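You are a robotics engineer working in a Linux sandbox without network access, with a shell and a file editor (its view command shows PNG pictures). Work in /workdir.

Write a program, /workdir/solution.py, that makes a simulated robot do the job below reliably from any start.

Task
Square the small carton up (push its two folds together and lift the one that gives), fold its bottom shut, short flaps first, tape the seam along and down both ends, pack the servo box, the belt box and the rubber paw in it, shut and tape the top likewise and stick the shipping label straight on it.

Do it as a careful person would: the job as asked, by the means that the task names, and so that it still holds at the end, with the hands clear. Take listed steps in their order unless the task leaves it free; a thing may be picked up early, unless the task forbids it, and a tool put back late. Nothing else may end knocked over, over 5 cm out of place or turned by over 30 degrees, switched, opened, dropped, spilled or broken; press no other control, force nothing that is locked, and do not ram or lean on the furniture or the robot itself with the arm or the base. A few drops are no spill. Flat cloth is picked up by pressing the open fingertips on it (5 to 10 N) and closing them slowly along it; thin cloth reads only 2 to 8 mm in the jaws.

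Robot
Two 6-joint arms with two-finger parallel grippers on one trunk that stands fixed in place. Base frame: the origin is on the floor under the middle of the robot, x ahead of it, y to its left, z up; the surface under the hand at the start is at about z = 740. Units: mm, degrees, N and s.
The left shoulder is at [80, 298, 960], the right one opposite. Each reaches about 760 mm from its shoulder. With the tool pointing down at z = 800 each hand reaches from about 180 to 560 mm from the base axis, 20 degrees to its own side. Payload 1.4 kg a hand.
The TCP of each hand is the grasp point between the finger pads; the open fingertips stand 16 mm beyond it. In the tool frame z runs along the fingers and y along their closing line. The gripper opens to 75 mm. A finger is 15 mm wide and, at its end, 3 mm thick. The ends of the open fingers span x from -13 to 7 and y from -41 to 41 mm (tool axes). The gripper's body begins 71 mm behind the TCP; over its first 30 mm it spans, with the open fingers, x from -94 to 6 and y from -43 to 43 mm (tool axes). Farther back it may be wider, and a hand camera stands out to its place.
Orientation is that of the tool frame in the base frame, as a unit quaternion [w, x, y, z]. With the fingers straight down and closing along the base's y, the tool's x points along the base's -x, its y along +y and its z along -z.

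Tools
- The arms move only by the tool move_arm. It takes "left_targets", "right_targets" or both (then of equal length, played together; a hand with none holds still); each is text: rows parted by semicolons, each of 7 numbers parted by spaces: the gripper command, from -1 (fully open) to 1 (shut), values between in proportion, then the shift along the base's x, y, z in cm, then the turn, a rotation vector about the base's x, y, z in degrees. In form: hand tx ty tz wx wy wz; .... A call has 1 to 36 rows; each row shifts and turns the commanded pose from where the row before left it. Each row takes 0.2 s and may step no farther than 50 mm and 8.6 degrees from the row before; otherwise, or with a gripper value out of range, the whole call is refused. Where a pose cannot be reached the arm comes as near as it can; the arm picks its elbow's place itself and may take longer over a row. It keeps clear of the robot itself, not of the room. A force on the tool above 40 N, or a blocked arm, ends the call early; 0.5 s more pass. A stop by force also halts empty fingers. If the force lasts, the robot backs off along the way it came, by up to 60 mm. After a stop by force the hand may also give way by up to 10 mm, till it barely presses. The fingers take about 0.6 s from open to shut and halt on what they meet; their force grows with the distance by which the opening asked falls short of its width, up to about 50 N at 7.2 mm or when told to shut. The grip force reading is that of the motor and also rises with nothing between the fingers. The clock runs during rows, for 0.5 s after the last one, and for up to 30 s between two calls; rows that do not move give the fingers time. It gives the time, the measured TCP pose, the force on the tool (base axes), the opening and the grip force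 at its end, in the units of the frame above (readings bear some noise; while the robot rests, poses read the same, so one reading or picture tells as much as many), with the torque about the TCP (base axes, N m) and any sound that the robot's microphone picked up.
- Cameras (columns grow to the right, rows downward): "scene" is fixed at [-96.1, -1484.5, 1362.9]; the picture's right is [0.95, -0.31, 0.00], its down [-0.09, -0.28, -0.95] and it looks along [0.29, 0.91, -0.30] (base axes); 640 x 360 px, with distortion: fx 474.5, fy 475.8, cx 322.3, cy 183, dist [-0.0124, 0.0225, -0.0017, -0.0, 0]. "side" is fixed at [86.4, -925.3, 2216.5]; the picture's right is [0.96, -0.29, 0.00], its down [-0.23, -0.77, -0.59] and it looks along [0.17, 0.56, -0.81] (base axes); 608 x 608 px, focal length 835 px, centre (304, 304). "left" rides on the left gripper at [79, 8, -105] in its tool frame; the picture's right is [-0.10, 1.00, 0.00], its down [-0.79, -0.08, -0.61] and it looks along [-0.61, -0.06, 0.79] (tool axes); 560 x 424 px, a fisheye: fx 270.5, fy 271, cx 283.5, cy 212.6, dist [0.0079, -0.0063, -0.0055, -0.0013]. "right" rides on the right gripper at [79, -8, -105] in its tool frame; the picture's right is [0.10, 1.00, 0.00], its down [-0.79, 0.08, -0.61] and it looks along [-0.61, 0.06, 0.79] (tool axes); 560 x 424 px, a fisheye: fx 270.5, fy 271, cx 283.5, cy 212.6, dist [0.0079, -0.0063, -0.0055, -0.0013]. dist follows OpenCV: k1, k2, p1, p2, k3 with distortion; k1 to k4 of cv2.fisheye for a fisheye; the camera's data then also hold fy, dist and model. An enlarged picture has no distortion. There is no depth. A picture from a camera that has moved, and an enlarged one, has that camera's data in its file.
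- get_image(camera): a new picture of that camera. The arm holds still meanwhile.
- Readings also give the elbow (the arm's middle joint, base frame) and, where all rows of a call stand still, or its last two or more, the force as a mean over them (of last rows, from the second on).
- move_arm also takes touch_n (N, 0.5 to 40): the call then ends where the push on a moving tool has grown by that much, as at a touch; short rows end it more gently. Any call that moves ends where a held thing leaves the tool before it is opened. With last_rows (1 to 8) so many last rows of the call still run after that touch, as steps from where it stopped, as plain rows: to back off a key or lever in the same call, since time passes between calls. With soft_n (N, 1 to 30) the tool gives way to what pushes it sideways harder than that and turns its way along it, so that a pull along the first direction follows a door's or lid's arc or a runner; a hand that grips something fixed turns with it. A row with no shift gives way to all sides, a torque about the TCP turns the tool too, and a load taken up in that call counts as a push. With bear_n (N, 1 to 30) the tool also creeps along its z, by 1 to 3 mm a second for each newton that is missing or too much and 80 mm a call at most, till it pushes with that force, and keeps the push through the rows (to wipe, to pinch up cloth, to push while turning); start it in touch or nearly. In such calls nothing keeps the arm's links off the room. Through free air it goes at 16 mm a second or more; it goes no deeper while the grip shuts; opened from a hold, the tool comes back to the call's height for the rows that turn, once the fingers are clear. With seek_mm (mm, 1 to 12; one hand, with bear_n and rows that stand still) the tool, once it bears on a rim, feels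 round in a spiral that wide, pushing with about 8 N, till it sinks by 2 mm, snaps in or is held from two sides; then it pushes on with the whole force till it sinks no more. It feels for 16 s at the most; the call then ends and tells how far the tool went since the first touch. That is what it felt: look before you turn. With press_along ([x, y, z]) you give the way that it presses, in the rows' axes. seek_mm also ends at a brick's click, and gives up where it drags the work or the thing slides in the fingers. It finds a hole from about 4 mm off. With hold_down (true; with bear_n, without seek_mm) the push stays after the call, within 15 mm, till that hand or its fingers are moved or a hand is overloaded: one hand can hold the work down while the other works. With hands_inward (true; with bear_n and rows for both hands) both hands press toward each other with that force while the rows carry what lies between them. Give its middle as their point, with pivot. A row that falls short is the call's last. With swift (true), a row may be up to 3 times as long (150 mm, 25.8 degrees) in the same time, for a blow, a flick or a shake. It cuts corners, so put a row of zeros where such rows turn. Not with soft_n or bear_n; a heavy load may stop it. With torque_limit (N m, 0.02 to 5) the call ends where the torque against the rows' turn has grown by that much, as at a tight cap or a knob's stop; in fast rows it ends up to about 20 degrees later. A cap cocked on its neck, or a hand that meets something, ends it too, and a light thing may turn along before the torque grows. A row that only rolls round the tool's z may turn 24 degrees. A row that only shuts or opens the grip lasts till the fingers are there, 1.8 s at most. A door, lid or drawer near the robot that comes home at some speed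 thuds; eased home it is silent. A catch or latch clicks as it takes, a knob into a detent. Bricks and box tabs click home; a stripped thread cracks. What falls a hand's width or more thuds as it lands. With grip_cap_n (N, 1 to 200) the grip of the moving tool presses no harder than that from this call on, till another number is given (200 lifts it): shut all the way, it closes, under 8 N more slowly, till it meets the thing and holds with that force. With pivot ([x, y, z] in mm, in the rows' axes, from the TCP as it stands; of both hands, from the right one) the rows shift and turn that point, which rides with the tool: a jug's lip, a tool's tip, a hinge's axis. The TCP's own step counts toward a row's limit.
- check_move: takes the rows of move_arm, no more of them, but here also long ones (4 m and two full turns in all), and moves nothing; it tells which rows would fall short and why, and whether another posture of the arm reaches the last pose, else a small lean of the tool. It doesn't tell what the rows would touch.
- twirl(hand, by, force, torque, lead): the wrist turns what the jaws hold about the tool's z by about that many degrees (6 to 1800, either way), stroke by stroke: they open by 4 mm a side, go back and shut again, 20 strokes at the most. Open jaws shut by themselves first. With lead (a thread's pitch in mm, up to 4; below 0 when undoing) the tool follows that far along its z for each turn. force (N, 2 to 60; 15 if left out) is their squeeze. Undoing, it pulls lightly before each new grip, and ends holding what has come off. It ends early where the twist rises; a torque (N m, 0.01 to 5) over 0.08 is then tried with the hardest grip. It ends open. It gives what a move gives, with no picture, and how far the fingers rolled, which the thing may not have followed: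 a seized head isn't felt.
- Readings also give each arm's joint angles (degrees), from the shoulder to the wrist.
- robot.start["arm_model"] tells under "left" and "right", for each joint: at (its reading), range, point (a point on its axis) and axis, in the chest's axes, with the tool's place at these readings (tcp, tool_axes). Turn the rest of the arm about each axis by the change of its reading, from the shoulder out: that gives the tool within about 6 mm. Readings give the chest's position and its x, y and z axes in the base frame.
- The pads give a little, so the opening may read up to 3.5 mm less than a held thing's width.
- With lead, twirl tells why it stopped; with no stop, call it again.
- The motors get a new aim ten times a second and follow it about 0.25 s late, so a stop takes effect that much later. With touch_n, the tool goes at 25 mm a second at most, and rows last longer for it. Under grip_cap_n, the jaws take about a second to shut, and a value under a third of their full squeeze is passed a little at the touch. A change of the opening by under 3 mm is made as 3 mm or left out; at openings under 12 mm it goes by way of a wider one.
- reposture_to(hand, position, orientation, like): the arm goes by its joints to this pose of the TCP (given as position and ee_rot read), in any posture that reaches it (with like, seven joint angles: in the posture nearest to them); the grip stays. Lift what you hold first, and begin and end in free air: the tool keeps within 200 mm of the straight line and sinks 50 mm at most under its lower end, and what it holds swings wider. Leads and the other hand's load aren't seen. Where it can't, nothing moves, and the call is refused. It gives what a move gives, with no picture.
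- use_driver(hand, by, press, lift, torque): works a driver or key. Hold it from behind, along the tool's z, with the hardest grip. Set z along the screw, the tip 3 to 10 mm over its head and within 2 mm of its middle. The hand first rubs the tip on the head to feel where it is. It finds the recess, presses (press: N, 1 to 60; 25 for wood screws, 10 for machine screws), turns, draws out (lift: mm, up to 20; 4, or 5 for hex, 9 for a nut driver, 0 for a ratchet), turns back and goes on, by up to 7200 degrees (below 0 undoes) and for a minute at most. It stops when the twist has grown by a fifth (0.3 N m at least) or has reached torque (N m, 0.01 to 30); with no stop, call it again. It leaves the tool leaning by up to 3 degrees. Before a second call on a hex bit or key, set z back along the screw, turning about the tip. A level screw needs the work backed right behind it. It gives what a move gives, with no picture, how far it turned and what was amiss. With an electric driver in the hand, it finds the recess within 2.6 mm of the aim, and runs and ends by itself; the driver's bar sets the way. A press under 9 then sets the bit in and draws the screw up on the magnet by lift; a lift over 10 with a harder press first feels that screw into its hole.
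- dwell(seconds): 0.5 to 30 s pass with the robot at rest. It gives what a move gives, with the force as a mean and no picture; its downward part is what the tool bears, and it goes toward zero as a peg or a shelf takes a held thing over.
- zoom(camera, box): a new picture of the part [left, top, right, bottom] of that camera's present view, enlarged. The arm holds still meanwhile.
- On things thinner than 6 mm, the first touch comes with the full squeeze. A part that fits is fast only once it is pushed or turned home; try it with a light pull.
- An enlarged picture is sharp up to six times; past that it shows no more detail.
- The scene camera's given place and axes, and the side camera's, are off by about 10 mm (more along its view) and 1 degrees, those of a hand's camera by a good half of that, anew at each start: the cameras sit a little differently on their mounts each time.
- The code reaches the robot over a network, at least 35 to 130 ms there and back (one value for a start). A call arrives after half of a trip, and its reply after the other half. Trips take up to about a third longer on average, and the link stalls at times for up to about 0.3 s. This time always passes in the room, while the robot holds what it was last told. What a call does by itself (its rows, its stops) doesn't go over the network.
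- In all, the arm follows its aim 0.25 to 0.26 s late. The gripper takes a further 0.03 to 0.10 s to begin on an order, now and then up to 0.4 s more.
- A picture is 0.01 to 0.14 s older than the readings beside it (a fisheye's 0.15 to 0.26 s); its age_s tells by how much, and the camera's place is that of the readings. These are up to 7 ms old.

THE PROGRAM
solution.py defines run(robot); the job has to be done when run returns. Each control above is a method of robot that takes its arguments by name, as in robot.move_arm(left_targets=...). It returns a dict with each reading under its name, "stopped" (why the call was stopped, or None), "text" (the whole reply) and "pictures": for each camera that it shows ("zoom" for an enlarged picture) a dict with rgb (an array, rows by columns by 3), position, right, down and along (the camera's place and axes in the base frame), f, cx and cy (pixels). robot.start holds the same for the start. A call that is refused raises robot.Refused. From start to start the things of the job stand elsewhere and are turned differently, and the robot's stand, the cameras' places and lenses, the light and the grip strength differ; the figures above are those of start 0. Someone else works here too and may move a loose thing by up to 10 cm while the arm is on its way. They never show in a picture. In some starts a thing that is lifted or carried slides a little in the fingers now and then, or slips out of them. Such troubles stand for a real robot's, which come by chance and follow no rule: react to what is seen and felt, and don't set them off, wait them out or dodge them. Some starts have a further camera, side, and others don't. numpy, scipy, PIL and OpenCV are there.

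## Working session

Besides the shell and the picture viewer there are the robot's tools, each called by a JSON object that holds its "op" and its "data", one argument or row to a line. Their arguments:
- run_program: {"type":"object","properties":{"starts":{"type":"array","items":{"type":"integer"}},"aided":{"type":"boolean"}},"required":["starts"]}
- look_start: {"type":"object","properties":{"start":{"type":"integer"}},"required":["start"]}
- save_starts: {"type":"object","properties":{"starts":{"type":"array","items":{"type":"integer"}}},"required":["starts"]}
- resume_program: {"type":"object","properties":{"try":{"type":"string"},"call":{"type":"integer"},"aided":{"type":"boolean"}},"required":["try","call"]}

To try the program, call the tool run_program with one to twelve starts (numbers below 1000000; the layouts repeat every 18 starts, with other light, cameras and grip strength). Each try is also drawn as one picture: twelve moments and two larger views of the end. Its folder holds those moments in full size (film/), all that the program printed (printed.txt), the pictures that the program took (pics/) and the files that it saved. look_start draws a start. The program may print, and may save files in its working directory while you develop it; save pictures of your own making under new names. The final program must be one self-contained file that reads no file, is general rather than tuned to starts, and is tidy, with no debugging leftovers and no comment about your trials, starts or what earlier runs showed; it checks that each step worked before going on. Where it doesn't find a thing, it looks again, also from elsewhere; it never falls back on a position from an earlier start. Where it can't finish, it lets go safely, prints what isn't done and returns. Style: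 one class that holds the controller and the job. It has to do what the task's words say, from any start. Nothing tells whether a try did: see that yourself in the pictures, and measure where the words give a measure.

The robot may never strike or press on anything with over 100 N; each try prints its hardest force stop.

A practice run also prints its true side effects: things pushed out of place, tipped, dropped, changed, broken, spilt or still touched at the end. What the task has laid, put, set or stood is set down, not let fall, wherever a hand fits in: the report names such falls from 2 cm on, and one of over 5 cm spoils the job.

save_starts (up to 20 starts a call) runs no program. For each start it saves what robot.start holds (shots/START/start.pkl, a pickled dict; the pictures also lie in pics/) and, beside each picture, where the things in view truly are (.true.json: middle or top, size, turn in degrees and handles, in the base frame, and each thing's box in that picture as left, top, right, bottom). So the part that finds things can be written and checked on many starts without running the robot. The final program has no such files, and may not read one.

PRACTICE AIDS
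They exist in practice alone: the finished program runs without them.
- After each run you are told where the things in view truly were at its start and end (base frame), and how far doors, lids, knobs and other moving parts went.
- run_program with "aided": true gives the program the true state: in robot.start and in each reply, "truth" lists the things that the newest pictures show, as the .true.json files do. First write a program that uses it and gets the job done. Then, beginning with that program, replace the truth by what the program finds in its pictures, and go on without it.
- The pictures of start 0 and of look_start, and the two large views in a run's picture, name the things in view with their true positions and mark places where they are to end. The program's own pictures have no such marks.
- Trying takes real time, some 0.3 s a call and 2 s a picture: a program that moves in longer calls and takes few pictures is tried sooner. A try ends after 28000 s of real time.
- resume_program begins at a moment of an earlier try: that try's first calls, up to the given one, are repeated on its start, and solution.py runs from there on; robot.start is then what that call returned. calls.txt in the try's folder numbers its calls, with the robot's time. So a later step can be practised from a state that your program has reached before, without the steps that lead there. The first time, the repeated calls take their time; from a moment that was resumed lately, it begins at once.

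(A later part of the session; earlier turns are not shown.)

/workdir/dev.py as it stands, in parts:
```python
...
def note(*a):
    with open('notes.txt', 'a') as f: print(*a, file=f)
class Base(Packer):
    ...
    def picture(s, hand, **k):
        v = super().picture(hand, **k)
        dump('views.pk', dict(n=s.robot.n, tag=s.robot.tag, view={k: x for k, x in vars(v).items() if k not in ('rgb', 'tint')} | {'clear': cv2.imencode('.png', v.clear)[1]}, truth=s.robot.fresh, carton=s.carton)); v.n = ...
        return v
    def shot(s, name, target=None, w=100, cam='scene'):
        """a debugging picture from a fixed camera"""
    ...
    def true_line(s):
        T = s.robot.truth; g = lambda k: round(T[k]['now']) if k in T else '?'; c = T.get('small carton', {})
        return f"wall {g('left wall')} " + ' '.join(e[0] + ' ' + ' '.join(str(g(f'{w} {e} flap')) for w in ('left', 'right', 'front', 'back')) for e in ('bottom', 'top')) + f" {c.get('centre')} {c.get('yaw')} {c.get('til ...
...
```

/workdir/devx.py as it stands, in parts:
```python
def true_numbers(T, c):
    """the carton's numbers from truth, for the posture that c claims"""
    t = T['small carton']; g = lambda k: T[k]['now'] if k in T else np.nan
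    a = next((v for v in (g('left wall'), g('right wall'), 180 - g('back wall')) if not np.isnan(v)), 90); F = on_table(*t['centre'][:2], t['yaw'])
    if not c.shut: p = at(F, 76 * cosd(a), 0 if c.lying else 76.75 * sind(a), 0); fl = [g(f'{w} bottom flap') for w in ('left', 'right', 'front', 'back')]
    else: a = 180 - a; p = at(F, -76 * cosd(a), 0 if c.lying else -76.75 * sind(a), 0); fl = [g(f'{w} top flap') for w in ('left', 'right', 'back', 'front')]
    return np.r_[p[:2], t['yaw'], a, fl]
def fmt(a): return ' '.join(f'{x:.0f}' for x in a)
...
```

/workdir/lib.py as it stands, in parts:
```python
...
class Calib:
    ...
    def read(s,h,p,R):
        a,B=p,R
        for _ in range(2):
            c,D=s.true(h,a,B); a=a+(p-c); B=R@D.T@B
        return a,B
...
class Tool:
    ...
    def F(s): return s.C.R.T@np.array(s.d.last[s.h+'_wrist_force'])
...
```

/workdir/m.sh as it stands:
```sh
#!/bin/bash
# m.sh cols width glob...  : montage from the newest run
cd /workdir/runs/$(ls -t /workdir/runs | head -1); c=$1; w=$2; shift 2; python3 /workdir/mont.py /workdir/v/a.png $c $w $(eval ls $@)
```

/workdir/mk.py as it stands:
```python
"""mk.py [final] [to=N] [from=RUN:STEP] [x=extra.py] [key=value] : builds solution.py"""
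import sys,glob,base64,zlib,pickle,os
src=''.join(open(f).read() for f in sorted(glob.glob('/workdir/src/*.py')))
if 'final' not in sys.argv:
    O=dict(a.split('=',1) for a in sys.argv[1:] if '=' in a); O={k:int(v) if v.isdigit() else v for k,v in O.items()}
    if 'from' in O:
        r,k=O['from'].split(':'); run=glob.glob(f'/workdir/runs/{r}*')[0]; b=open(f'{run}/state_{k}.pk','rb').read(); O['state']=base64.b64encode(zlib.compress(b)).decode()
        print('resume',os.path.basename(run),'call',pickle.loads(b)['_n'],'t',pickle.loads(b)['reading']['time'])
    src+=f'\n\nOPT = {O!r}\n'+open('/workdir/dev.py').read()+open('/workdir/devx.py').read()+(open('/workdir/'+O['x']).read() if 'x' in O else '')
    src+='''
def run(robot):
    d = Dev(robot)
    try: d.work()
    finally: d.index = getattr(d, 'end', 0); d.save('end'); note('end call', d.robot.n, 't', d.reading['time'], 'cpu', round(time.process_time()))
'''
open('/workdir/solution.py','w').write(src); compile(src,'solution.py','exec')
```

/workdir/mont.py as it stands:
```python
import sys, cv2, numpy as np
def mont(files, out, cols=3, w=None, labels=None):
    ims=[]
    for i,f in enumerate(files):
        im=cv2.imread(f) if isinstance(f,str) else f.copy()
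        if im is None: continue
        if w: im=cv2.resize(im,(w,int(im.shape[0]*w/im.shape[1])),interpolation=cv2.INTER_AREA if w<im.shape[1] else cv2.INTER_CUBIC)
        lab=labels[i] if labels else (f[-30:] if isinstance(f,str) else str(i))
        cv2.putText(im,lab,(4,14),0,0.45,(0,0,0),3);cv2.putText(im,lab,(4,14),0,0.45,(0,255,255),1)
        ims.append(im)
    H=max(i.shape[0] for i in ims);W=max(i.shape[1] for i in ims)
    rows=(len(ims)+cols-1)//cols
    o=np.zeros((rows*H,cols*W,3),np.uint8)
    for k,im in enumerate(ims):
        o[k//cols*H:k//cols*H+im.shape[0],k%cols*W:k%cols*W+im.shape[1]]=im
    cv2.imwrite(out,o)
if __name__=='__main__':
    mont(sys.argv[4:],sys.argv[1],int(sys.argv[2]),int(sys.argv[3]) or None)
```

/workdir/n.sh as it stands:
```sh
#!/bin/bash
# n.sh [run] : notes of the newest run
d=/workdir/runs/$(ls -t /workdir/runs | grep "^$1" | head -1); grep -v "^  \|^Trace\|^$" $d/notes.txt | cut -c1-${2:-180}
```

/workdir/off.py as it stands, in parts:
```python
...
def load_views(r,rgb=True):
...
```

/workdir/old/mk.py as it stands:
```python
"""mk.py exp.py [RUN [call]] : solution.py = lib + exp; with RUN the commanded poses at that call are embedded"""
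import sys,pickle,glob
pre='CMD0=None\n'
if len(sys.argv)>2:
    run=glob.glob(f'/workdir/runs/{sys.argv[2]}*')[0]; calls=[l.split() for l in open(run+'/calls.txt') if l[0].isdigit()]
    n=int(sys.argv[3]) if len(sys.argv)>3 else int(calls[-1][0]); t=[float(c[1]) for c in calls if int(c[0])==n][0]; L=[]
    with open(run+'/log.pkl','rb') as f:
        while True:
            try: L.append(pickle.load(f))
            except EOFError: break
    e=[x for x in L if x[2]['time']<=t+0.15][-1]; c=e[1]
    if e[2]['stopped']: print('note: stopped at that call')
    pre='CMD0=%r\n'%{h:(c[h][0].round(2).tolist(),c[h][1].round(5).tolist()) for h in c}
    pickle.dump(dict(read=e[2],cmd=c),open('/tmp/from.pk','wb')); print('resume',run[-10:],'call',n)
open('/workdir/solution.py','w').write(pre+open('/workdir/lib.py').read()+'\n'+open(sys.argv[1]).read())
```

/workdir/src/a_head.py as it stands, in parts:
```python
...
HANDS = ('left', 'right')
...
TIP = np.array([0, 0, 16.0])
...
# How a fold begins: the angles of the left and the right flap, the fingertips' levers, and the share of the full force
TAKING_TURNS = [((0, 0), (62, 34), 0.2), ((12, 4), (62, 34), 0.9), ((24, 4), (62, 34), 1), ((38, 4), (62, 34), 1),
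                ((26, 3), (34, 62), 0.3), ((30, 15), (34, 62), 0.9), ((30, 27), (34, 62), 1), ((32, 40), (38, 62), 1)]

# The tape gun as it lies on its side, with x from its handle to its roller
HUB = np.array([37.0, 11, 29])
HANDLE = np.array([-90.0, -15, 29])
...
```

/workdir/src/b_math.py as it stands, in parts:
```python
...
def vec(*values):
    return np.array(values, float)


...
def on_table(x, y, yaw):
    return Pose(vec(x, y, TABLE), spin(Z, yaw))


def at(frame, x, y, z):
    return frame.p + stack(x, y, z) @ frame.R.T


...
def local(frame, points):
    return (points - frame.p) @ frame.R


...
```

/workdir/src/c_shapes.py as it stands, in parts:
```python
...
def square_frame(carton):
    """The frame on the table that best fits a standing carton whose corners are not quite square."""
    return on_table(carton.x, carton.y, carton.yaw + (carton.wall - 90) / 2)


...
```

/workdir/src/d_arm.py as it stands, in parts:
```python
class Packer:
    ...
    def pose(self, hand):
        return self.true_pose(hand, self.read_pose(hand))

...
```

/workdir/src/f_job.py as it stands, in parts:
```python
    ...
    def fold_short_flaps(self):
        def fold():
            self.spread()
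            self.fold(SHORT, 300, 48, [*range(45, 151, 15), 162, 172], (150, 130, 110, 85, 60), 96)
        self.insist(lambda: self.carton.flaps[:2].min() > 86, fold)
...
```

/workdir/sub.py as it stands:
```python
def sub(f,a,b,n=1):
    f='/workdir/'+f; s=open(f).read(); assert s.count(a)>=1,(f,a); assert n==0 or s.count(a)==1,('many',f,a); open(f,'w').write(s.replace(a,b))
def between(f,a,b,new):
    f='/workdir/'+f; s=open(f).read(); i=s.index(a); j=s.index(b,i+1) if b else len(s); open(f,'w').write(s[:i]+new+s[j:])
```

{"op": "resume_program", "data": {
  "try": "060_start2",
  "call": 181,
  "aided": true
}}

```text
start 2: the program ran to its end; ended at 712 s after 199 calls; force stops 0; side effects: none; picture: runs/061_start2/film.png
truly, at the start (base frame, mm): small carton middle [511.0, -93.0, 742.0], turned -179.0 degrees; servo box middle [440.0, 171.0, 764.0], turned 150.0 degrees; small carton inside top [510.0, -51.0, 818.0], turned -179.0 degrees; belt box middle [352.0, 130.0, 761.0], turned 145.0 degrees; rubber paw middle [352.0, 226.0, 764.0], turned -33.0 degrees; shipping label middle [552.0, 205.0, 815.0], turned -90.0 degrees; small carton back wall middle [361.0, -97.0, 751.0], turned to 178.0 degrees (shut 90.0, open 0.0); small carton right top flap middle [328.0, -180.0, 744.0], turned to -0.0 degrees (shut 90.0, open 0.0); small carton back top flap middle [363.0, -183.0, 751.0], turned to 0.0 degrees (shut 90.0, open 0.0); small carton right bottom flap middle [324.0, -15.0, 744.0], turned to -0.0 degrees (shut 90.0, open 0.0); small carton back bottom flap middle [359.0, -10.0, 751.0], turned to 0.0 degrees (shut 90.0, open 0.0); small carton front top flap middle [513.0, -179.0, 742.0], turned to 0.0 degrees (shut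 90.0, open 0.0); small carton front bottom flap middle [509.0, -7.0, 742.0], turned to 0.0 degrees (shut 90.0, open 0.0); small carton left wall middle [546.0, -92.0, 748.0], turned to 2.0 degrees (shut 90.0, open 0.0); small carton left top flap middle [548.0, -175.0, 748.0], turned to 0.0 degrees (shut 90.0, open 0.0); small carton left bottom flap middle [544.0, -10.0, 748.0], turned to 0.0 degrees (shut 90.0, open 0.0)
truly, at the end (base frame, mm): small carton middle [268.0, -95.0, 869.0], turned -13.0 degrees; servo box middle [440.0, 171.0, 764.0], turned 150.0 degrees; small carton inside top [284.0, -21.0, 912.0], turned -13.0 degrees; belt box middle [352.0, 130.0, 761.0], turned 145.0 degrees; rubber paw middle [352.0, 226.0, 764.0], turned -33.0 degrees; shipping label middle [552.0, 205.0, 815.0], turned -90.0 degrees; small carton front bottom flap middle [269.0, -76.0, 949.0], turned to 32.4 degrees (shut 90.0, open 0.0); small carton left bottom flap middle [214.0, -6.0, 906.0], turned to 97.4 degrees (shut 90.0, open 0.0); small carton back bottom flap middle [302.0, 47.0, 957.0], turned to 8.4 degrees (shut 90.0, open 0.0); small carton right bottom flap middle [359.0, -37.0, 911.0], turned to 100.1 degrees (shut 90.0, open 0.0); small carton left wall middle [179.0, 4.0, 865.0], turned to 88.1 degrees (shut 90.0, open 0.0); small carton right wall middle [397.0, -46.0, 875.0], turned to 88.1 degrees (shut 90.0, open 0.0); small carton back wall middle [308.0, 53.0, 872.0], turned to 91.9 degrees (shut 90.0, open 0.0); small carton front top flap middle [272.0, -95.0, 783.0], turned to 0.0 degrees (shut 90.0, open 0.0); small carton left top flap middle [184.0, 5.0, 783.0], turned to 1.3 degrees (shut 90.0, open 0.0); small carton right top flap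 middle [400.0, -46.0, 793.0], turned to 1.3 degrees (shut 90.0, open 0.0)
truly, parts that move: small carton back wall turns from 90 (shut) to 0 (open) degrees: 178 at the start, 77.5 to 178 on the way, 91.9 at the end; small carton right top flap turns from 90 (shut) to 0 (open) degrees: -0 at the start, -0 to 1.4 on the way, 1.3 at the end; small carton back top flap turns from 90 (shut) to 0 (open) degrees: 0 at the start, -2.2 to 2.9 on the way, 1.2 at the end; small carton right bottom flap turns from 90 (shut) to 0 (open) degrees: -0 at the start, -1.6 to 169.3 on the way, 100.1 at the end; small carton back bottom flap turns from 90 (shut) to 0 (open) degrees: 0 at the start, -13.1 to 24.2 on the way, 8.4 at the end; small carton front top flap turns from 90 (shut) to 0 (open) degrees: 0 at the start, -3.5 to 5.3 on the way, 0 at the end; small carton front bottom flap turns from 90 (shut) to 0 (open) degrees: 0 at the start, -18 to 75.7 on the way, 32.4 at the end; small carton left wall turns from 90 (shut) to 0 (open) degrees: 2 at the start, 2 to 102.5 on the way, 88.1 at the end
a move ended early: stopped in row 2 (left hand): the held thing left the tool; the commanded pose is now the measured one; looking again
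a move ended early: out of reach; looking again
while letting go: a move ended early: out of reach
the tape does not take hold; looking again
while letting go: a move ended early: stopped in row 5 (left hand): the held thing left the tool; the commanded pose is now the measured one
Could not tape the bottom: the carton is not to be seen. Not done: tape the bottom.
```

```bash
cd /workdir && ./n.sh | head -8; grep -v "travel" runs/061_start2/moves.txt | awk '$1>228 && $1<262' | cut -c1-170; python3 - <<'E'
exec(open('off.py').read())
V=load_views('061',False); print([(v.n,v.hand) for v in V])
E
```

```text
== 6 fold the short flaps of the bottom call 181 t 387.7 cpu 0
234   carton 0.28 guess 428 -113 -40 90 96 96 -6 -6 fit 426 -119 -46 89 97 102 -5 -2 true 424 -132 -48 89 98 101 -5 -1 z 864 0.3s
235 s6 wall 89 b 98 101 -5 -1 t 0 0 1 1 [366.0, -182.0, 864.0] -48.0 90
== 7 fold the long flaps of the bottom call 235 t 468.5 cpu 1
264   carton 0.11 guess 426 -119 -46 89 97 102 46 46 fit 426 -119 -46 89 97 102 46 46 true 355 -194 -34 88 98 101 34 5 z 864 0.3s
268   carton 0.25 guess 426 -119 -46 89 97 102 46 46 fit 359 -185 -33 88 96 99 36 48 true 355 -194 -34 88 98 101 34 5 z 864 0.5s
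292   carton 0.23 guess 359 -185 -33 88 96 99 46 46 fit 331 -217 -31 86 97 101 43 50 true 325 -225 -33 87 98 101 42 9 z 864 0.3s
293 s7 wall 87 b 98 101 42 9 t 0 0 2 0 [280.0, -287.0, 864.0] -33.0 90
229 fold | l at 352 -86 941 miss -2 -0 3 lag -0 0 -1 0 0 0 F 1 -1 -1 w 0.0 | r at 469 -185 938 miss -1 1 5 lag -0 -0 0 0 0 0 F 2 1 0 w 0.0 
230 fold | l at 348 -81 1010 miss -2 -1 -10 lag -0 0 -1 0 0 0 F 0 2 -1 w 0.0 | r at 475 -188 996 miss -3 -1 4 lag -0 -0 0 0 0 0 F -4 0 -2 w 0.0 
238 fold | l at 501 -50 964 miss -1 1 -1 lag -1 0 -1 0 0 0 F 4 -4 2 w 0.0 | r at 357 -189 968 miss -4 -0 -5 lag -2 -0 -2 0 0 0 F 1 1 1 w 0.0 
239 bend | l at 484 -64 973 miss -1 -1 2 lag -1 -0 0 0 0 0 F -3 5 -3 w 0.0 | r at 372 -174 946 miss -3 1 1 lag -4 0 -2 0 0 0 F 4 -0 1 w 0.0 
240 bend | l at 473 -74 973 miss 0 -0 2 lag -1 -0 1 0 0 0 F 1 7 -2 w 0.0 | r at 374 -171 946 miss -3 -1 1 lag -5 0 -1 0 0 0 F -2 -3 0 w 0.0 
241 bend | l at 467 -77 966 miss -2 -6 4 lag -2 -3 3 0 0 0 F 4 6 -1 w 0.0 | r at 372 -172 946 miss -1 -0 1 lag -6 0 -1 0 0 0 F -1 -4 1 w 0.0 
242 bend | l at 462 -82 965 miss -7 -10 -1 lag -5 -8 3 0 0 0 F 7 4 5 w 0.0 | r at 368 -173 946 miss 2 1 1 lag -5 1 -0 0 0 0 F -1 -3 0 w 0.0 
243 bend | l at 459 -85 964 miss -4 -7 -1 lag -7 -12 2 0 0 0 F 4 6 2 w 0.0 | r at 368 -173 946 miss 2 1 1 lag -4 1 1 0 0 0 F -3 -4 0 w 0.0 
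244 bend | l at 457 -87 963 miss -2 -5 0 lag -8 -14 2 0 0 0 F 4 7 2 w 0.0 | r at 368 -174 946 miss 2 2 1 lag -3 2 1 0 0 0 F -4 -5 -0 w 0.0 
245 bend | l at 471 -87 954 miss 1 11 -10 lag -7 -9 -3 0 0 0 F 1 4 1 w 0.0 | r at 365 -175 969 miss 6 4 6 lag -0 4 4 0 0 0 F -3 -2 -2 w 0.0 
246 bend | l at 474 -84 952 miss -2 9 -8 lag -8 -4 -6 0 0 0 F 6 -2 3 w 0.0 | r at 368 -173 976 miss 3 2 -0 lag 1 5 4 0 0 0 F -6 -2 -3 w 0.0 
247 bend | l at 471 -86 946 miss -1 8 -3 lag -9 -0 -8 0 0 0 F 6 2 5 w 0.0 | r at 380 -164 976 miss 1 2 -3 lag 2 6 3 0 0 0 F -5 -4 1 w 0.0 
248 bend | l at 470 -85 943 miss 1 7 0 lag -8 3 -8 0 0 0 F 5 3 2 w 0.0 | r at 388 -156 967 miss 1 2 2 lag 2 7 3 0 0 0 F -4 -5 2 w 0.0 
249 bend | l at 469 -83 943 miss -1 3 3 lag -9 5 -6 0 0 0 F 6 1 2 w 0.0 | r at 396 -148 958 miss 2 3 4 lag 3 8 5 0 0 0 F -3 -5 4 w 0.0 
250 bend | l at 460 -81 941 miss -6 -13 13 lag -12 -1 0 0 0 0 F 10 0 4 w 0.0 | r at 398 -146 950 miss -1 0 4 lag 3 8 7 0 0 0 F -4 -3 3 w 0.0 
251 bend | l at 457 -84 940 miss -10 -16 3 lag -17 -9 2 0 0 0 F 8 3 4 w 0.0 | r at 403 -140 934 miss 1 1 9 lag 3 9 12 0 0 0 F 1 -3 4 w 0.0 
252 bend | l at 406 -110 928 miss 41 11 14 lag 4 -4 9 0 0 0 F -2 1 2 w 0.0 | r at 408 -138 937 miss -4 -1 6 lag 1 8 15 0 0 0 F -3 -1 0 w 0.0 
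253 bend | l at 424 -100 912 miss 19 -3 18 lag 14 -6 18 0 0 0 F -6 6 -1 w 0.0 | r at 415 -132 932 miss -7 -3 -3 lag -2 7 13 0 0 0 F 4 -0 4 w 0.0 
254 bend | l at 440 -101 910 miss 2 -4 9 lag 15 -8 23 0 0 0 F -3 4 -2 w 0.0 | r at 418 -131 927 miss -8 -3 -8 lag -6 5 9 0 0 0 F 5 0 6 w 0.0 
255 bend | l at 442 -103 914 miss -1 -2 4 lag 14 -9 25 0 0 0 F -4 4 -2 w 0.0 | r at 415 -131 924 miss -5 -2 -6 lag -8 4 6 0 0 0 F 3 0 5 w 0.0 
256 bend | l at 443 -104 917 miss -1 -1 1 lag 14 -10 25 0 0 0 F -4 3 -2 w 0.0 | r at 415 -131 923 miss -5 -2 -5 lag -11 3 4 0 0 0 F 1 2 6 w 0.0 
258 fold | l at 455 -108 961 miss -6 9 -13 lag 7 -5 12 0 0 0 F -2 3 -2 w 0.0 | r at 400 -140 944 miss 3 -1 4 lag -5 2 2 0 0 0 F -2 0 -2 w 0.0 
259 fold | l at 463 -96 967 miss -4 8 -6 lag 3 -2 6 0 0 0 F 3 -3 1 w 0.0 | r at 392 -149 964 miss 0 -2 -3 lag -3 1 1 0 0 0 F 0 1 0 w 0.0 
260 fold | l at 471 -89 1036 miss -5 7 -20 lag 3 -2 6 0 0 0 F -3 3 -2 w 0.0 | r at 385 -156 1012 miss 1 -1 4 lag -3 1 1 0 0 0 F -1 -0 -1 w 0.0 
[(232, 'left'), (234, 'right'), (262, 'left'), (264, 'right'), (266, 'left'), (268, 'right'), (290, 'left'), (292, 'right'), (310, 'left'), (312, 'right'), (323, 'left'), (325, 'right'), (338, 'right'), (340, 'right'), (348, 'right'), (367, 'left'), (369, 'right'), (371, 'left'), (373, 'right'), (375, 'left'), (377, 'right')]
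```

```bash
cd /workdir && cat > x1.py <<'E'
class Dev(Dev):
    def bend(s, flaps, angles, radii, pushes, sink=2):
        super().bend(flaps, angles, radii, pushes, sink)
        s.picture('left'); s.shot(f'b{np.ravel(angles)[0]}', vec(430, -110, 930), 60)
        T = s.robot.truth; F = square_frame(s.carton)
        if not hasattr(s, 'F0'):
            t = true_numbers(T, s.carton); s.F0 = on_table(t[0], t[1], t[2] + (t[3] - 90) / 2)
        note('>>', angles, radii, *[f"{h[0]} {fmt(local(F, at(s.pose(h), *TIP)))} F {fmt(F.R.T @ s.reading[h + '_wrist_force'])} |" for h in HANDS], *[f"{k[:7]} {fmt(local(s.F0, vec(*T[k]['centre'])))}" for k in ('back wall', 'back bottom flap', 'front bottom flap') if k in T])
        if np.ravel(angles)[0] >= 60: raise KeyboardInterrupt
E
python3 mk.py from=061:7 to=7 x=x1.py shots=0
```

```text
resume 061_start2 call 235 t 468.5
```

{"op": "resume_program", "data": {
  "try": "061_start2",
  "call": 235,
  "aided": true
}}

```text
start 2: the program did not end by itself; ended at 498 s after 37 calls; force stops 0; side effects: parcel back bottom is still touched; parcel front bottom is still touched; picture: runs/062_start2/film.png
truly, at the start (base frame, mm): small carton middle [511.0, -93.0, 742.0], turned -179.0 degrees; servo box middle [440.0, 171.0, 764.0], turned 150.0 degrees; small carton inside top [510.0, -51.0, 818.0], turned -179.0 degrees; belt box middle [352.0, 130.0, 761.0], turned 145.0 degrees; rubber paw middle [352.0, 226.0, 764.0], turned -33.0 degrees; shipping label middle [552.0, 205.0, 815.0], turned -90.0 degrees; small carton back wall middle [361.0, -97.0, 751.0], turned to 178.0 degrees (shut 90.0, open 0.0); small carton right top flap middle [328.0, -180.0, 744.0], turned to -0.0 degrees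 (shut 90.0, open 0.0); small carton back top flap middle [363.0, -183.0, 751.0], turned to 0.0 degrees (shut 90.0, open 0.0); small carton right bottom flap middle [324.0, -15.0, 744.0], turned to -0.0 degrees (shut 90.0, open 0.0); small carton back bottom flap middle [359.0, -10.0, 751.0], turned to 0.0 degrees (shut 90.0, open 0.0); small carton front top flap middle [513.0, -179.0, 742.0], turned to 0.0 degrees (shut 90.0, open 0.0); small carton front bottom flap middle [509.0, -7.0, 742.0], turned to 0.0 degrees (shut 90.0, open 0.0); small carton left wall middle [546.0, -92.0, 748.0], turned to 2.0 degrees (shut 90.0, open 0.0); small carton left top flap middle [548.0, -175.0, 748.0], turned to 0.0 degrees (shut 90.0, open 0.0); small carton left bottom flap middle [544.0, -10.0, 748.0], turned to 0.0 degrees (shut 90.0, open 0.0)
truly, at the end (base frame, mm): small carton middle [328.0, -245.0, 864.0], turned -32.0 degrees; servo box middle [440.0, 171.0, 764.0], turned 150.0 degrees; small carton inside top [369.0, -180.0, 906.0], turned -32.0 degrees; belt box middle [352.0, 130.0, 761.0], turned 145.0 degrees; rubber paw middle [352.0, 226.0, 764.0], turned -33.0 degrees; shipping label middle [552.0, 205.0, 815.0], turned -90.0 degrees; small carton back bottom flap middle [412.0, -125.0, 950.0], turned to 10.8 degrees (shut 90.0, open 0.0); small carton back wall middle [415.0, -119.0, 864.0], turned to 92.6 degrees (shut 90.0, open 0.0); small carton right bottom flap middle [436.0, -220.0, 901.0], turned to 100.7 degrees (shut 90.0, open 0.0); small carton front bottom flap middle [341.0, -225.0, 942.0], turned to 39.3 degrees (shut 90.0, open 0.0); small carton left bottom flap middle [308.0, -144.0, 903.0], turned to 97.9 degrees (shut 90.0, open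 0.0); small carton right wall middle [467.0, -241.0, 864.0], turned to 87.4 degrees (shut 90.0, open 0.0); small carton left wall middle [277.0, -122.0, 864.0], turned to 87.4 degrees (shut 90.0, open 0.0); small carton back top flap middle [416.0, -118.0, 778.0], turned to -1.7 degrees (shut 90.0, open 0.0); small carton right top flap middle [466.0, -241.0, 782.0], turned to -0.0 degrees (shut 90.0, open 0.0); small carton front top flap middle [329.0, -244.0, 778.0], turned to 2.2 degrees (shut 90.0, open 0.0)
truly, parts that move: small carton back wall turns from 90 (shut) to 0 (open) degrees: 178 at the start, 77.5 to 178 on the way, 92.6 at the end; small carton right top flap turns from 90 (shut) to 0 (open) degrees: -0 at the start, -0 to -0 on the way, -0 at the end; small carton back top flap turns from 90 (shut) to 0 (open) degrees: 0 at the start, -1.9 to 1.3 on the way, -1.7 at the end; small carton right bottom flap turns from 90 (shut) to 0 (open) degrees: -0 at the start, -0 to 169.3 on the way, 100.7 at the end; small carton back bottom flap turns from 90 (shut) to 0 (open) degrees: 0 at the start, -13.1 to 26.7 on the way, 10.8 at the end; small carton front top flap turns from 90 (shut) to 0 (open) degrees: 0 at the start, -0.2 to 4.2 on the way, 2.2 at the end; small carton front bottom flap turns from 90 (shut) to 0 (open) degrees: 0 at the start, -18 to 67.8 on the way, 39.3 at the end; small carton left wall turns from 90 (shut) to 0 (open) degrees: 2 at the start, 2 to 102.5 on the way, 87.4 at the end
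Traceback (most recent call last):
  File "solution.py", line 1595, in run
    try: d.work()
         ~~~~~~^^
  File "solution.py", line 1459, in work
    step()
    ~~~~^^
  File "solution.py", line 1577, in go
    try: step()
         ~~~~^^
  File "solution.py", line 1537, in go
    try: return step()
                ~~~~^^
  File "solution.py", line 1345, in fold_long_flaps
    self.insist(lambda: self.carton.flaps[2:].min() > 38, lambda: self.fold(LONG, 420, 56, (45, 60, 75, 86), (65, 45), 46))
    ~~~~~~~~~~~^^^^^^^^^^^^^^^^^^^^^^^^^^^^^^^^^^^^^^^^^^^^^^^^^^^^^^^^^^^^^^^^^^^^^^^^^^^^^^^^^^^^^^^^^^^^^^^^^^^^^^^^^^^^
  File "solution.py", line 1051, in insist
    act()
    ~~~^^
  File "solution.py", line 1345, in <lambda>
    self.insist(lambda: self.carton.flaps[2:].min() > 38, lambda: self.fold(LONG, 420, 56, (45, 60, 75, 86), (65, 45), 46))
                                                                  ~~~~~~~~~^^^^^^^^^^^^^^^^^^^^^^^^^^^^^^^^^^^^^^^^^^^^^^^
  File "solution.py", line 1330, in fold
    self.bend(flaps, angle, radius, np.interp(angle, (50, 90, 120, 160), (1, 0.85, 0.65, 0.7)) * moment / radius)
    ~~~~~~~~~^^^^^^^^^^^^^^^^^^^^^^^^^^^^^^^^^^^^^^^^^^^^^^^^^^^^^^^^^^^^^^^^^^^^^^^^^^^^^^^^^^^^^^^^^^^^^^^^^^^^
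  File "solution.py", line 1591, in bend
    if np.ravel(angles)[0] >= 60: raise KeyboardInterrupt
                                  ^^^^^^^^^^^^^^^^^^^^^^^
KeyboardInterrupt
```

```bash
cd /workdir && ./n.sh 062 220| cut -c1-190 | head -24; ./m.sh 3 480 '*_b*.jpg'
```

```text
== 7 fold the long flaps of the bottom call 235 t 468.5 cpu 0
241 b0 wall 87 b 98 101 -2 4 t 0 0 0 1 [371.0, -178.0, 864.0] -45.0 88
>> (0, 0) (62, 34) l -0 80 233 F -5 1 -3 | r 2 -77 206 F 2 2 1 | back wa 3 77 129 back bo 2 72 215 front b -2 -81 210
244 b12 wall 87 b 98 101 4 11 t 0 0 0 1 [370.0, -179.0, 864.0] -45.0 88
>> (12, 4) (62, 34) l 0 66 233 F 6 6 2 | r 1 -74 206 F 1 -3 0 | back wa 1 75 130 back bo 1 64 215 front b -2 -80 210
247 b24 wall 87 b 98 101 9 14 t 0 0 1 1 [364.0, -184.0, 864.0] -43.0 90
>> (24, 4) (62, 34) l -5 58 227 F -5 5 -1 | r 1 -75 206 F 2 -1 1 | back wa -4 68 125 back bo -3 58 210 front b -2 -80 210
252 b38 wall 87 b 98 101 9 27 t 0 0 2 0 [361.0, -186.0, 864.0] -44.0 90
>> (38, 4) (62, 34) l -2 44 221 F -4 8 0 | r -0 -78 206 F 2 -5 0 | back wa -2 65 124 back bo -1 47 206 front b -3 -84 210
256 b26 wall 87 b 98 101 6 16 t 0 0 1 0 [359.0, -188.0, 868.0] -47.0 92
>> (26, 3) (34, 62) l 9 60 212 F 5 4 4 | r -1 -78 236 F -2 -6 -3 | back wa 5 61 124 back bo 5 53 209 front b -3 -87 214
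259 b30 wall 88 b 98 101 17 20 t 0 0 1 0 [360.0, -189.0, 868.0] -47.0 92
>> (30, 15) (34, 62) l 7 56 207 F 7 6 6 | r -1 -64 236 F 1 -6 2 | back wa 4 61 124 back bo 5 51 208 front b -1 -79 213
262 b30 wall 88 b 98 101 29 20 t 0 0 1 1 [361.0, -189.0, 865.0] -46.0 90
>> (30, 27) (34, 62) l 6 56 204 F 1 6 2 | r -0 -54 228 F 0 -7 0 | back wa 4 61 124 back bo 5 49 208 front b -1 -73 206
265 b32 wall 87 b 98 101 42 20 t 0 0 1 1 [361.0, -189.0, 864.0] -46.0 90
>> (32, 40) (38, 62) l 4 56 204 F 5 5 2 | r -1 -43 219 F -0 -6 4 | back wa 4 61 124 back bo 5 49 208 front b -1 -67 201
268 b45 wall 89 b 98 101 52 20 t 0 0 3 0 [358.0, -193.0, 864.0] -44.0 90
>> 45 56 l -3 51 203 F 5 7 3 | r -1 -38 210 F 1 -5 5 | back wa -3 58 124 back bo -2 44 208 front b -1 -66 195
272 b60 wall 87 b 98 101 40 11 t 0 0 2 -2 [330.0, -241.0, 864.0] -33.0 90
>> 60 56 l -11 27 197 F -2 3 2 | r -1 -31 195 F -1 -1 -1 | back wa -13 2 124 back bo -11 -6 210 front b 9 -126 201
KeyboardInterrupt
end call 272 t 497.4 cpu 1
```

View /workdir/v/a.png

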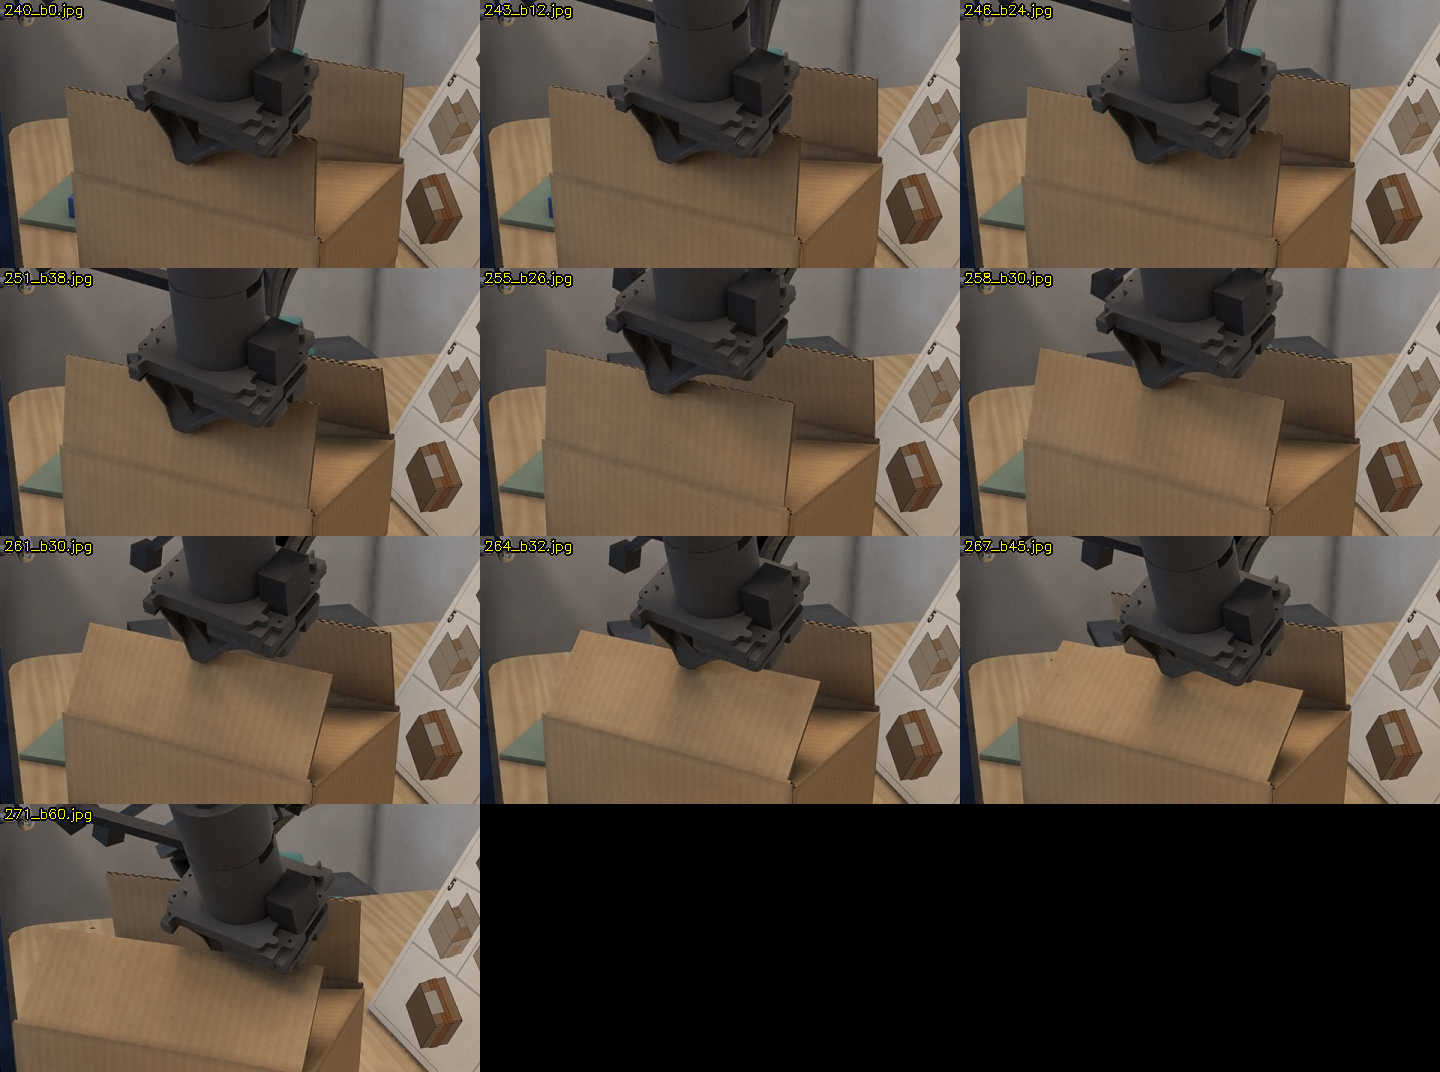

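```bash
cd /workdir && python3 - <<'E'
from sub import *
between('src/a_head.py','TAKING_TURNS =','\n# The tape gun as it lies','''TAKING_TURNS = [((0, 2), (64, 32), 0.2), ((14, 10), (64, 32), 0.9), ((28, 14), (64, 32), 1), ((42, 14), (64, 32), 1),
                ((54, 12), (64, 32), 1), ((66, 10), (64, 32), 1), ((40, 0), (32, 64), 0.2), ((50, 14), (32, 64), 0.9),
                ((52, 28), (32, 64), 1), ((52, 42), (32, 64), 1), ((48, 56), (32, 64), 1), ((42, 42), (54, 56), 0.4)]
''')
sub('src/f_job.py','[*range(45, 151, 15), 162, 172]','[*range(60, 151, 15), 162, 172]')
sub('src/f_job.py','(45, 60, 75, 86)','(60, 75, 87)')
sub('x1.py',"        if np.ravel(angles)[0] >= 60: raise KeyboardInterrupt\n","")
sub('x1.py',"s.picture('left'); s.shot(f'b{np.ravel(angles)[0]}', vec(430, -110, 930), 60)","s.picture('left'); note(s.true_line())")
E
python3 mk.py from=061:7 to=8 x=x1.py
```

```text
resume 061_start2 call 235 t 468.5
```

{"op": "resume_program", "data": {
  "try": "061_start2",
  "call": 235,
  "aided": true
}}

```text
start 2: the program ran to its end; ended at 696 s after 188 calls; force stops 0; side effects: none; picture: runs/063_start2/film.png
truly, at the start (base frame, mm): small carton middle [511.0, -93.0, 742.0], turned -179.0 degrees; servo box middle [440.0, 171.0, 764.0], turned 150.0 degrees; small carton inside top [510.0, -51.0, 818.0], turned -179.0 degrees; belt box middle [352.0, 130.0, 761.0], turned 145.0 degrees; rubber paw middle [352.0, 226.0, 764.0], turned -33.0 degrees; shipping label middle [552.0, 205.0, 815.0], turned -90.0 degrees; small carton back wall middle [361.0, -97.0, 751.0], turned to 178.0 degrees (shut 90.0, open 0.0); small carton right top flap middle [328.0, -180.0, 744.0], turned to -0.0 degrees (shut 90.0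, open 0.0); small carton back top flap middle [363.0, -183.0, 751.0], turned to 0.0 degrees (shut 90.0, open 0.0); small carton right bottom flap middle [324.0, -15.0, 744.0], turned to -0.0 degrees (shut 90.0, open 0.0); small carton back bottom flap middle [359.0, -10.0, 751.0], turned to 0.0 degrees (shut 90.0, open 0.0); small carton front top flap middle [513.0, -179.0, 742.0], turned to 0.0 degrees (shut 90.0, open 0.0); small carton front bottom flap middle [509.0, -7.0, 742.0], turned to 0.0 degrees (shut 90.0, open 0.0); small carton left wall middle [546.0, -92.0, 748.0], turned to 2.0 degrees (shut 90.0, open 0.0); small carton left top flap middle [548.0, -175.0, 748.0], turned to 0.0 degrees (shut 90.0, open 0.0); small carton left bottom flap middle [544.0, -10.0, 748.0], turned to 0.0 degrees (shut 90.0, open 0.0)
truly, at the end (base frame, mm): small carton middle [246.0, -62.0, 865.0], turned -77.0 degrees; servo box middle [441.0, 172.0, 764.0], turned 148.0 degrees; small carton inside top [319.0, -45.0, 910.0], turned -77.0 degrees; belt box middle [359.0, 154.0, 761.0], turned 172.0 degrees; rubber paw middle [352.0, 226.0, 764.0], turned -33.0 degrees; shipping label middle [552.0, 205.0, 815.0], turned -90.0 degrees; small carton back bottom flap middle [378.0, -38.0, 953.0], turned to 24.6 degrees (shut 90.0, open 0.0); small carton left bottom flap middle [301.0, 23.0, 908.0], turned to 97.6 degrees (shut 90.0, open 0.0); small carton front bottom flap middle [246.0, -63.0, 951.0], turned to 5.4 degrees (shut 90.0, open 0.0); small carton back wall middle [397.0, -33.0, 871.0], turned to 92.6 degrees (shut 90.0, open 0.0); small carton left wall middle [296.0, 61.0, 869.0], turned to 87.4 degrees (shut 90.0, open 0.0); small carton right bottom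 flap middle [338.0, -120.0, 905.0], turned to 100.3 degrees (shut 90.0, open 0.0); small carton right wall middle [347.0, -156.0, 867.0], turned to 87.4 degrees (shut 90.0, open 0.0); small carton left top flap middle [299.0, 62.0, 787.0], turned to 1.4 degrees (shut 90.0, open 0.0); small carton back top flap middle [400.0, -31.0, 785.0], turned to -0.5 degrees (shut 90.0, open 0.0); small carton front top flap middle [250.0, -60.0, 779.0], turned to 1.3 degrees (shut 90.0, open 0.0)
truly, parts that move: small carton back wall turns from 90 (shut) to 0 (open) degrees: 178 at the start, 89.9 to 178 on the way, 92.6 at the end; small carton right top flap turns from 90 (shut) to 0 (open) degrees: -0 at the start, -0 to -0 on the way, -0 at the end; small carton back top flap turns from 90 (shut) to 0 (open) degrees: 0 at the start, -5.4 to 9.4 on the way, -0.5 at the end; small carton right bottom flap turns from 90 (shut) to 0 (open) degrees: -0 at the start, -0 to 101.1 on the way, 100.3 at the end; small carton back bottom flap turns from 90 (shut) to 0 (open) degrees: 0 at the start, -1.4 to 70.5 on the way, 24.6 at the end; small carton front top flap turns from 90 (shut) to 0 (open) degrees: 0 at the start, 0 to 5.8 on the way, 1.3 at the end; small carton front bottom flap turns from 90 (shut) to 0 (open) degrees: 0 at the start, -5.1 to 19.1 on the way, 5.4 at the end; small carton left wall turns from 90 (shut) to 0 (open) degrees: 2 at the start, 2 to 90.1 on the way, 87.4 at the end
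the tape does not take hold; looking again
Could not tape the bottom: the right camera finds no place to look from. Not done: tape the bottom.
```

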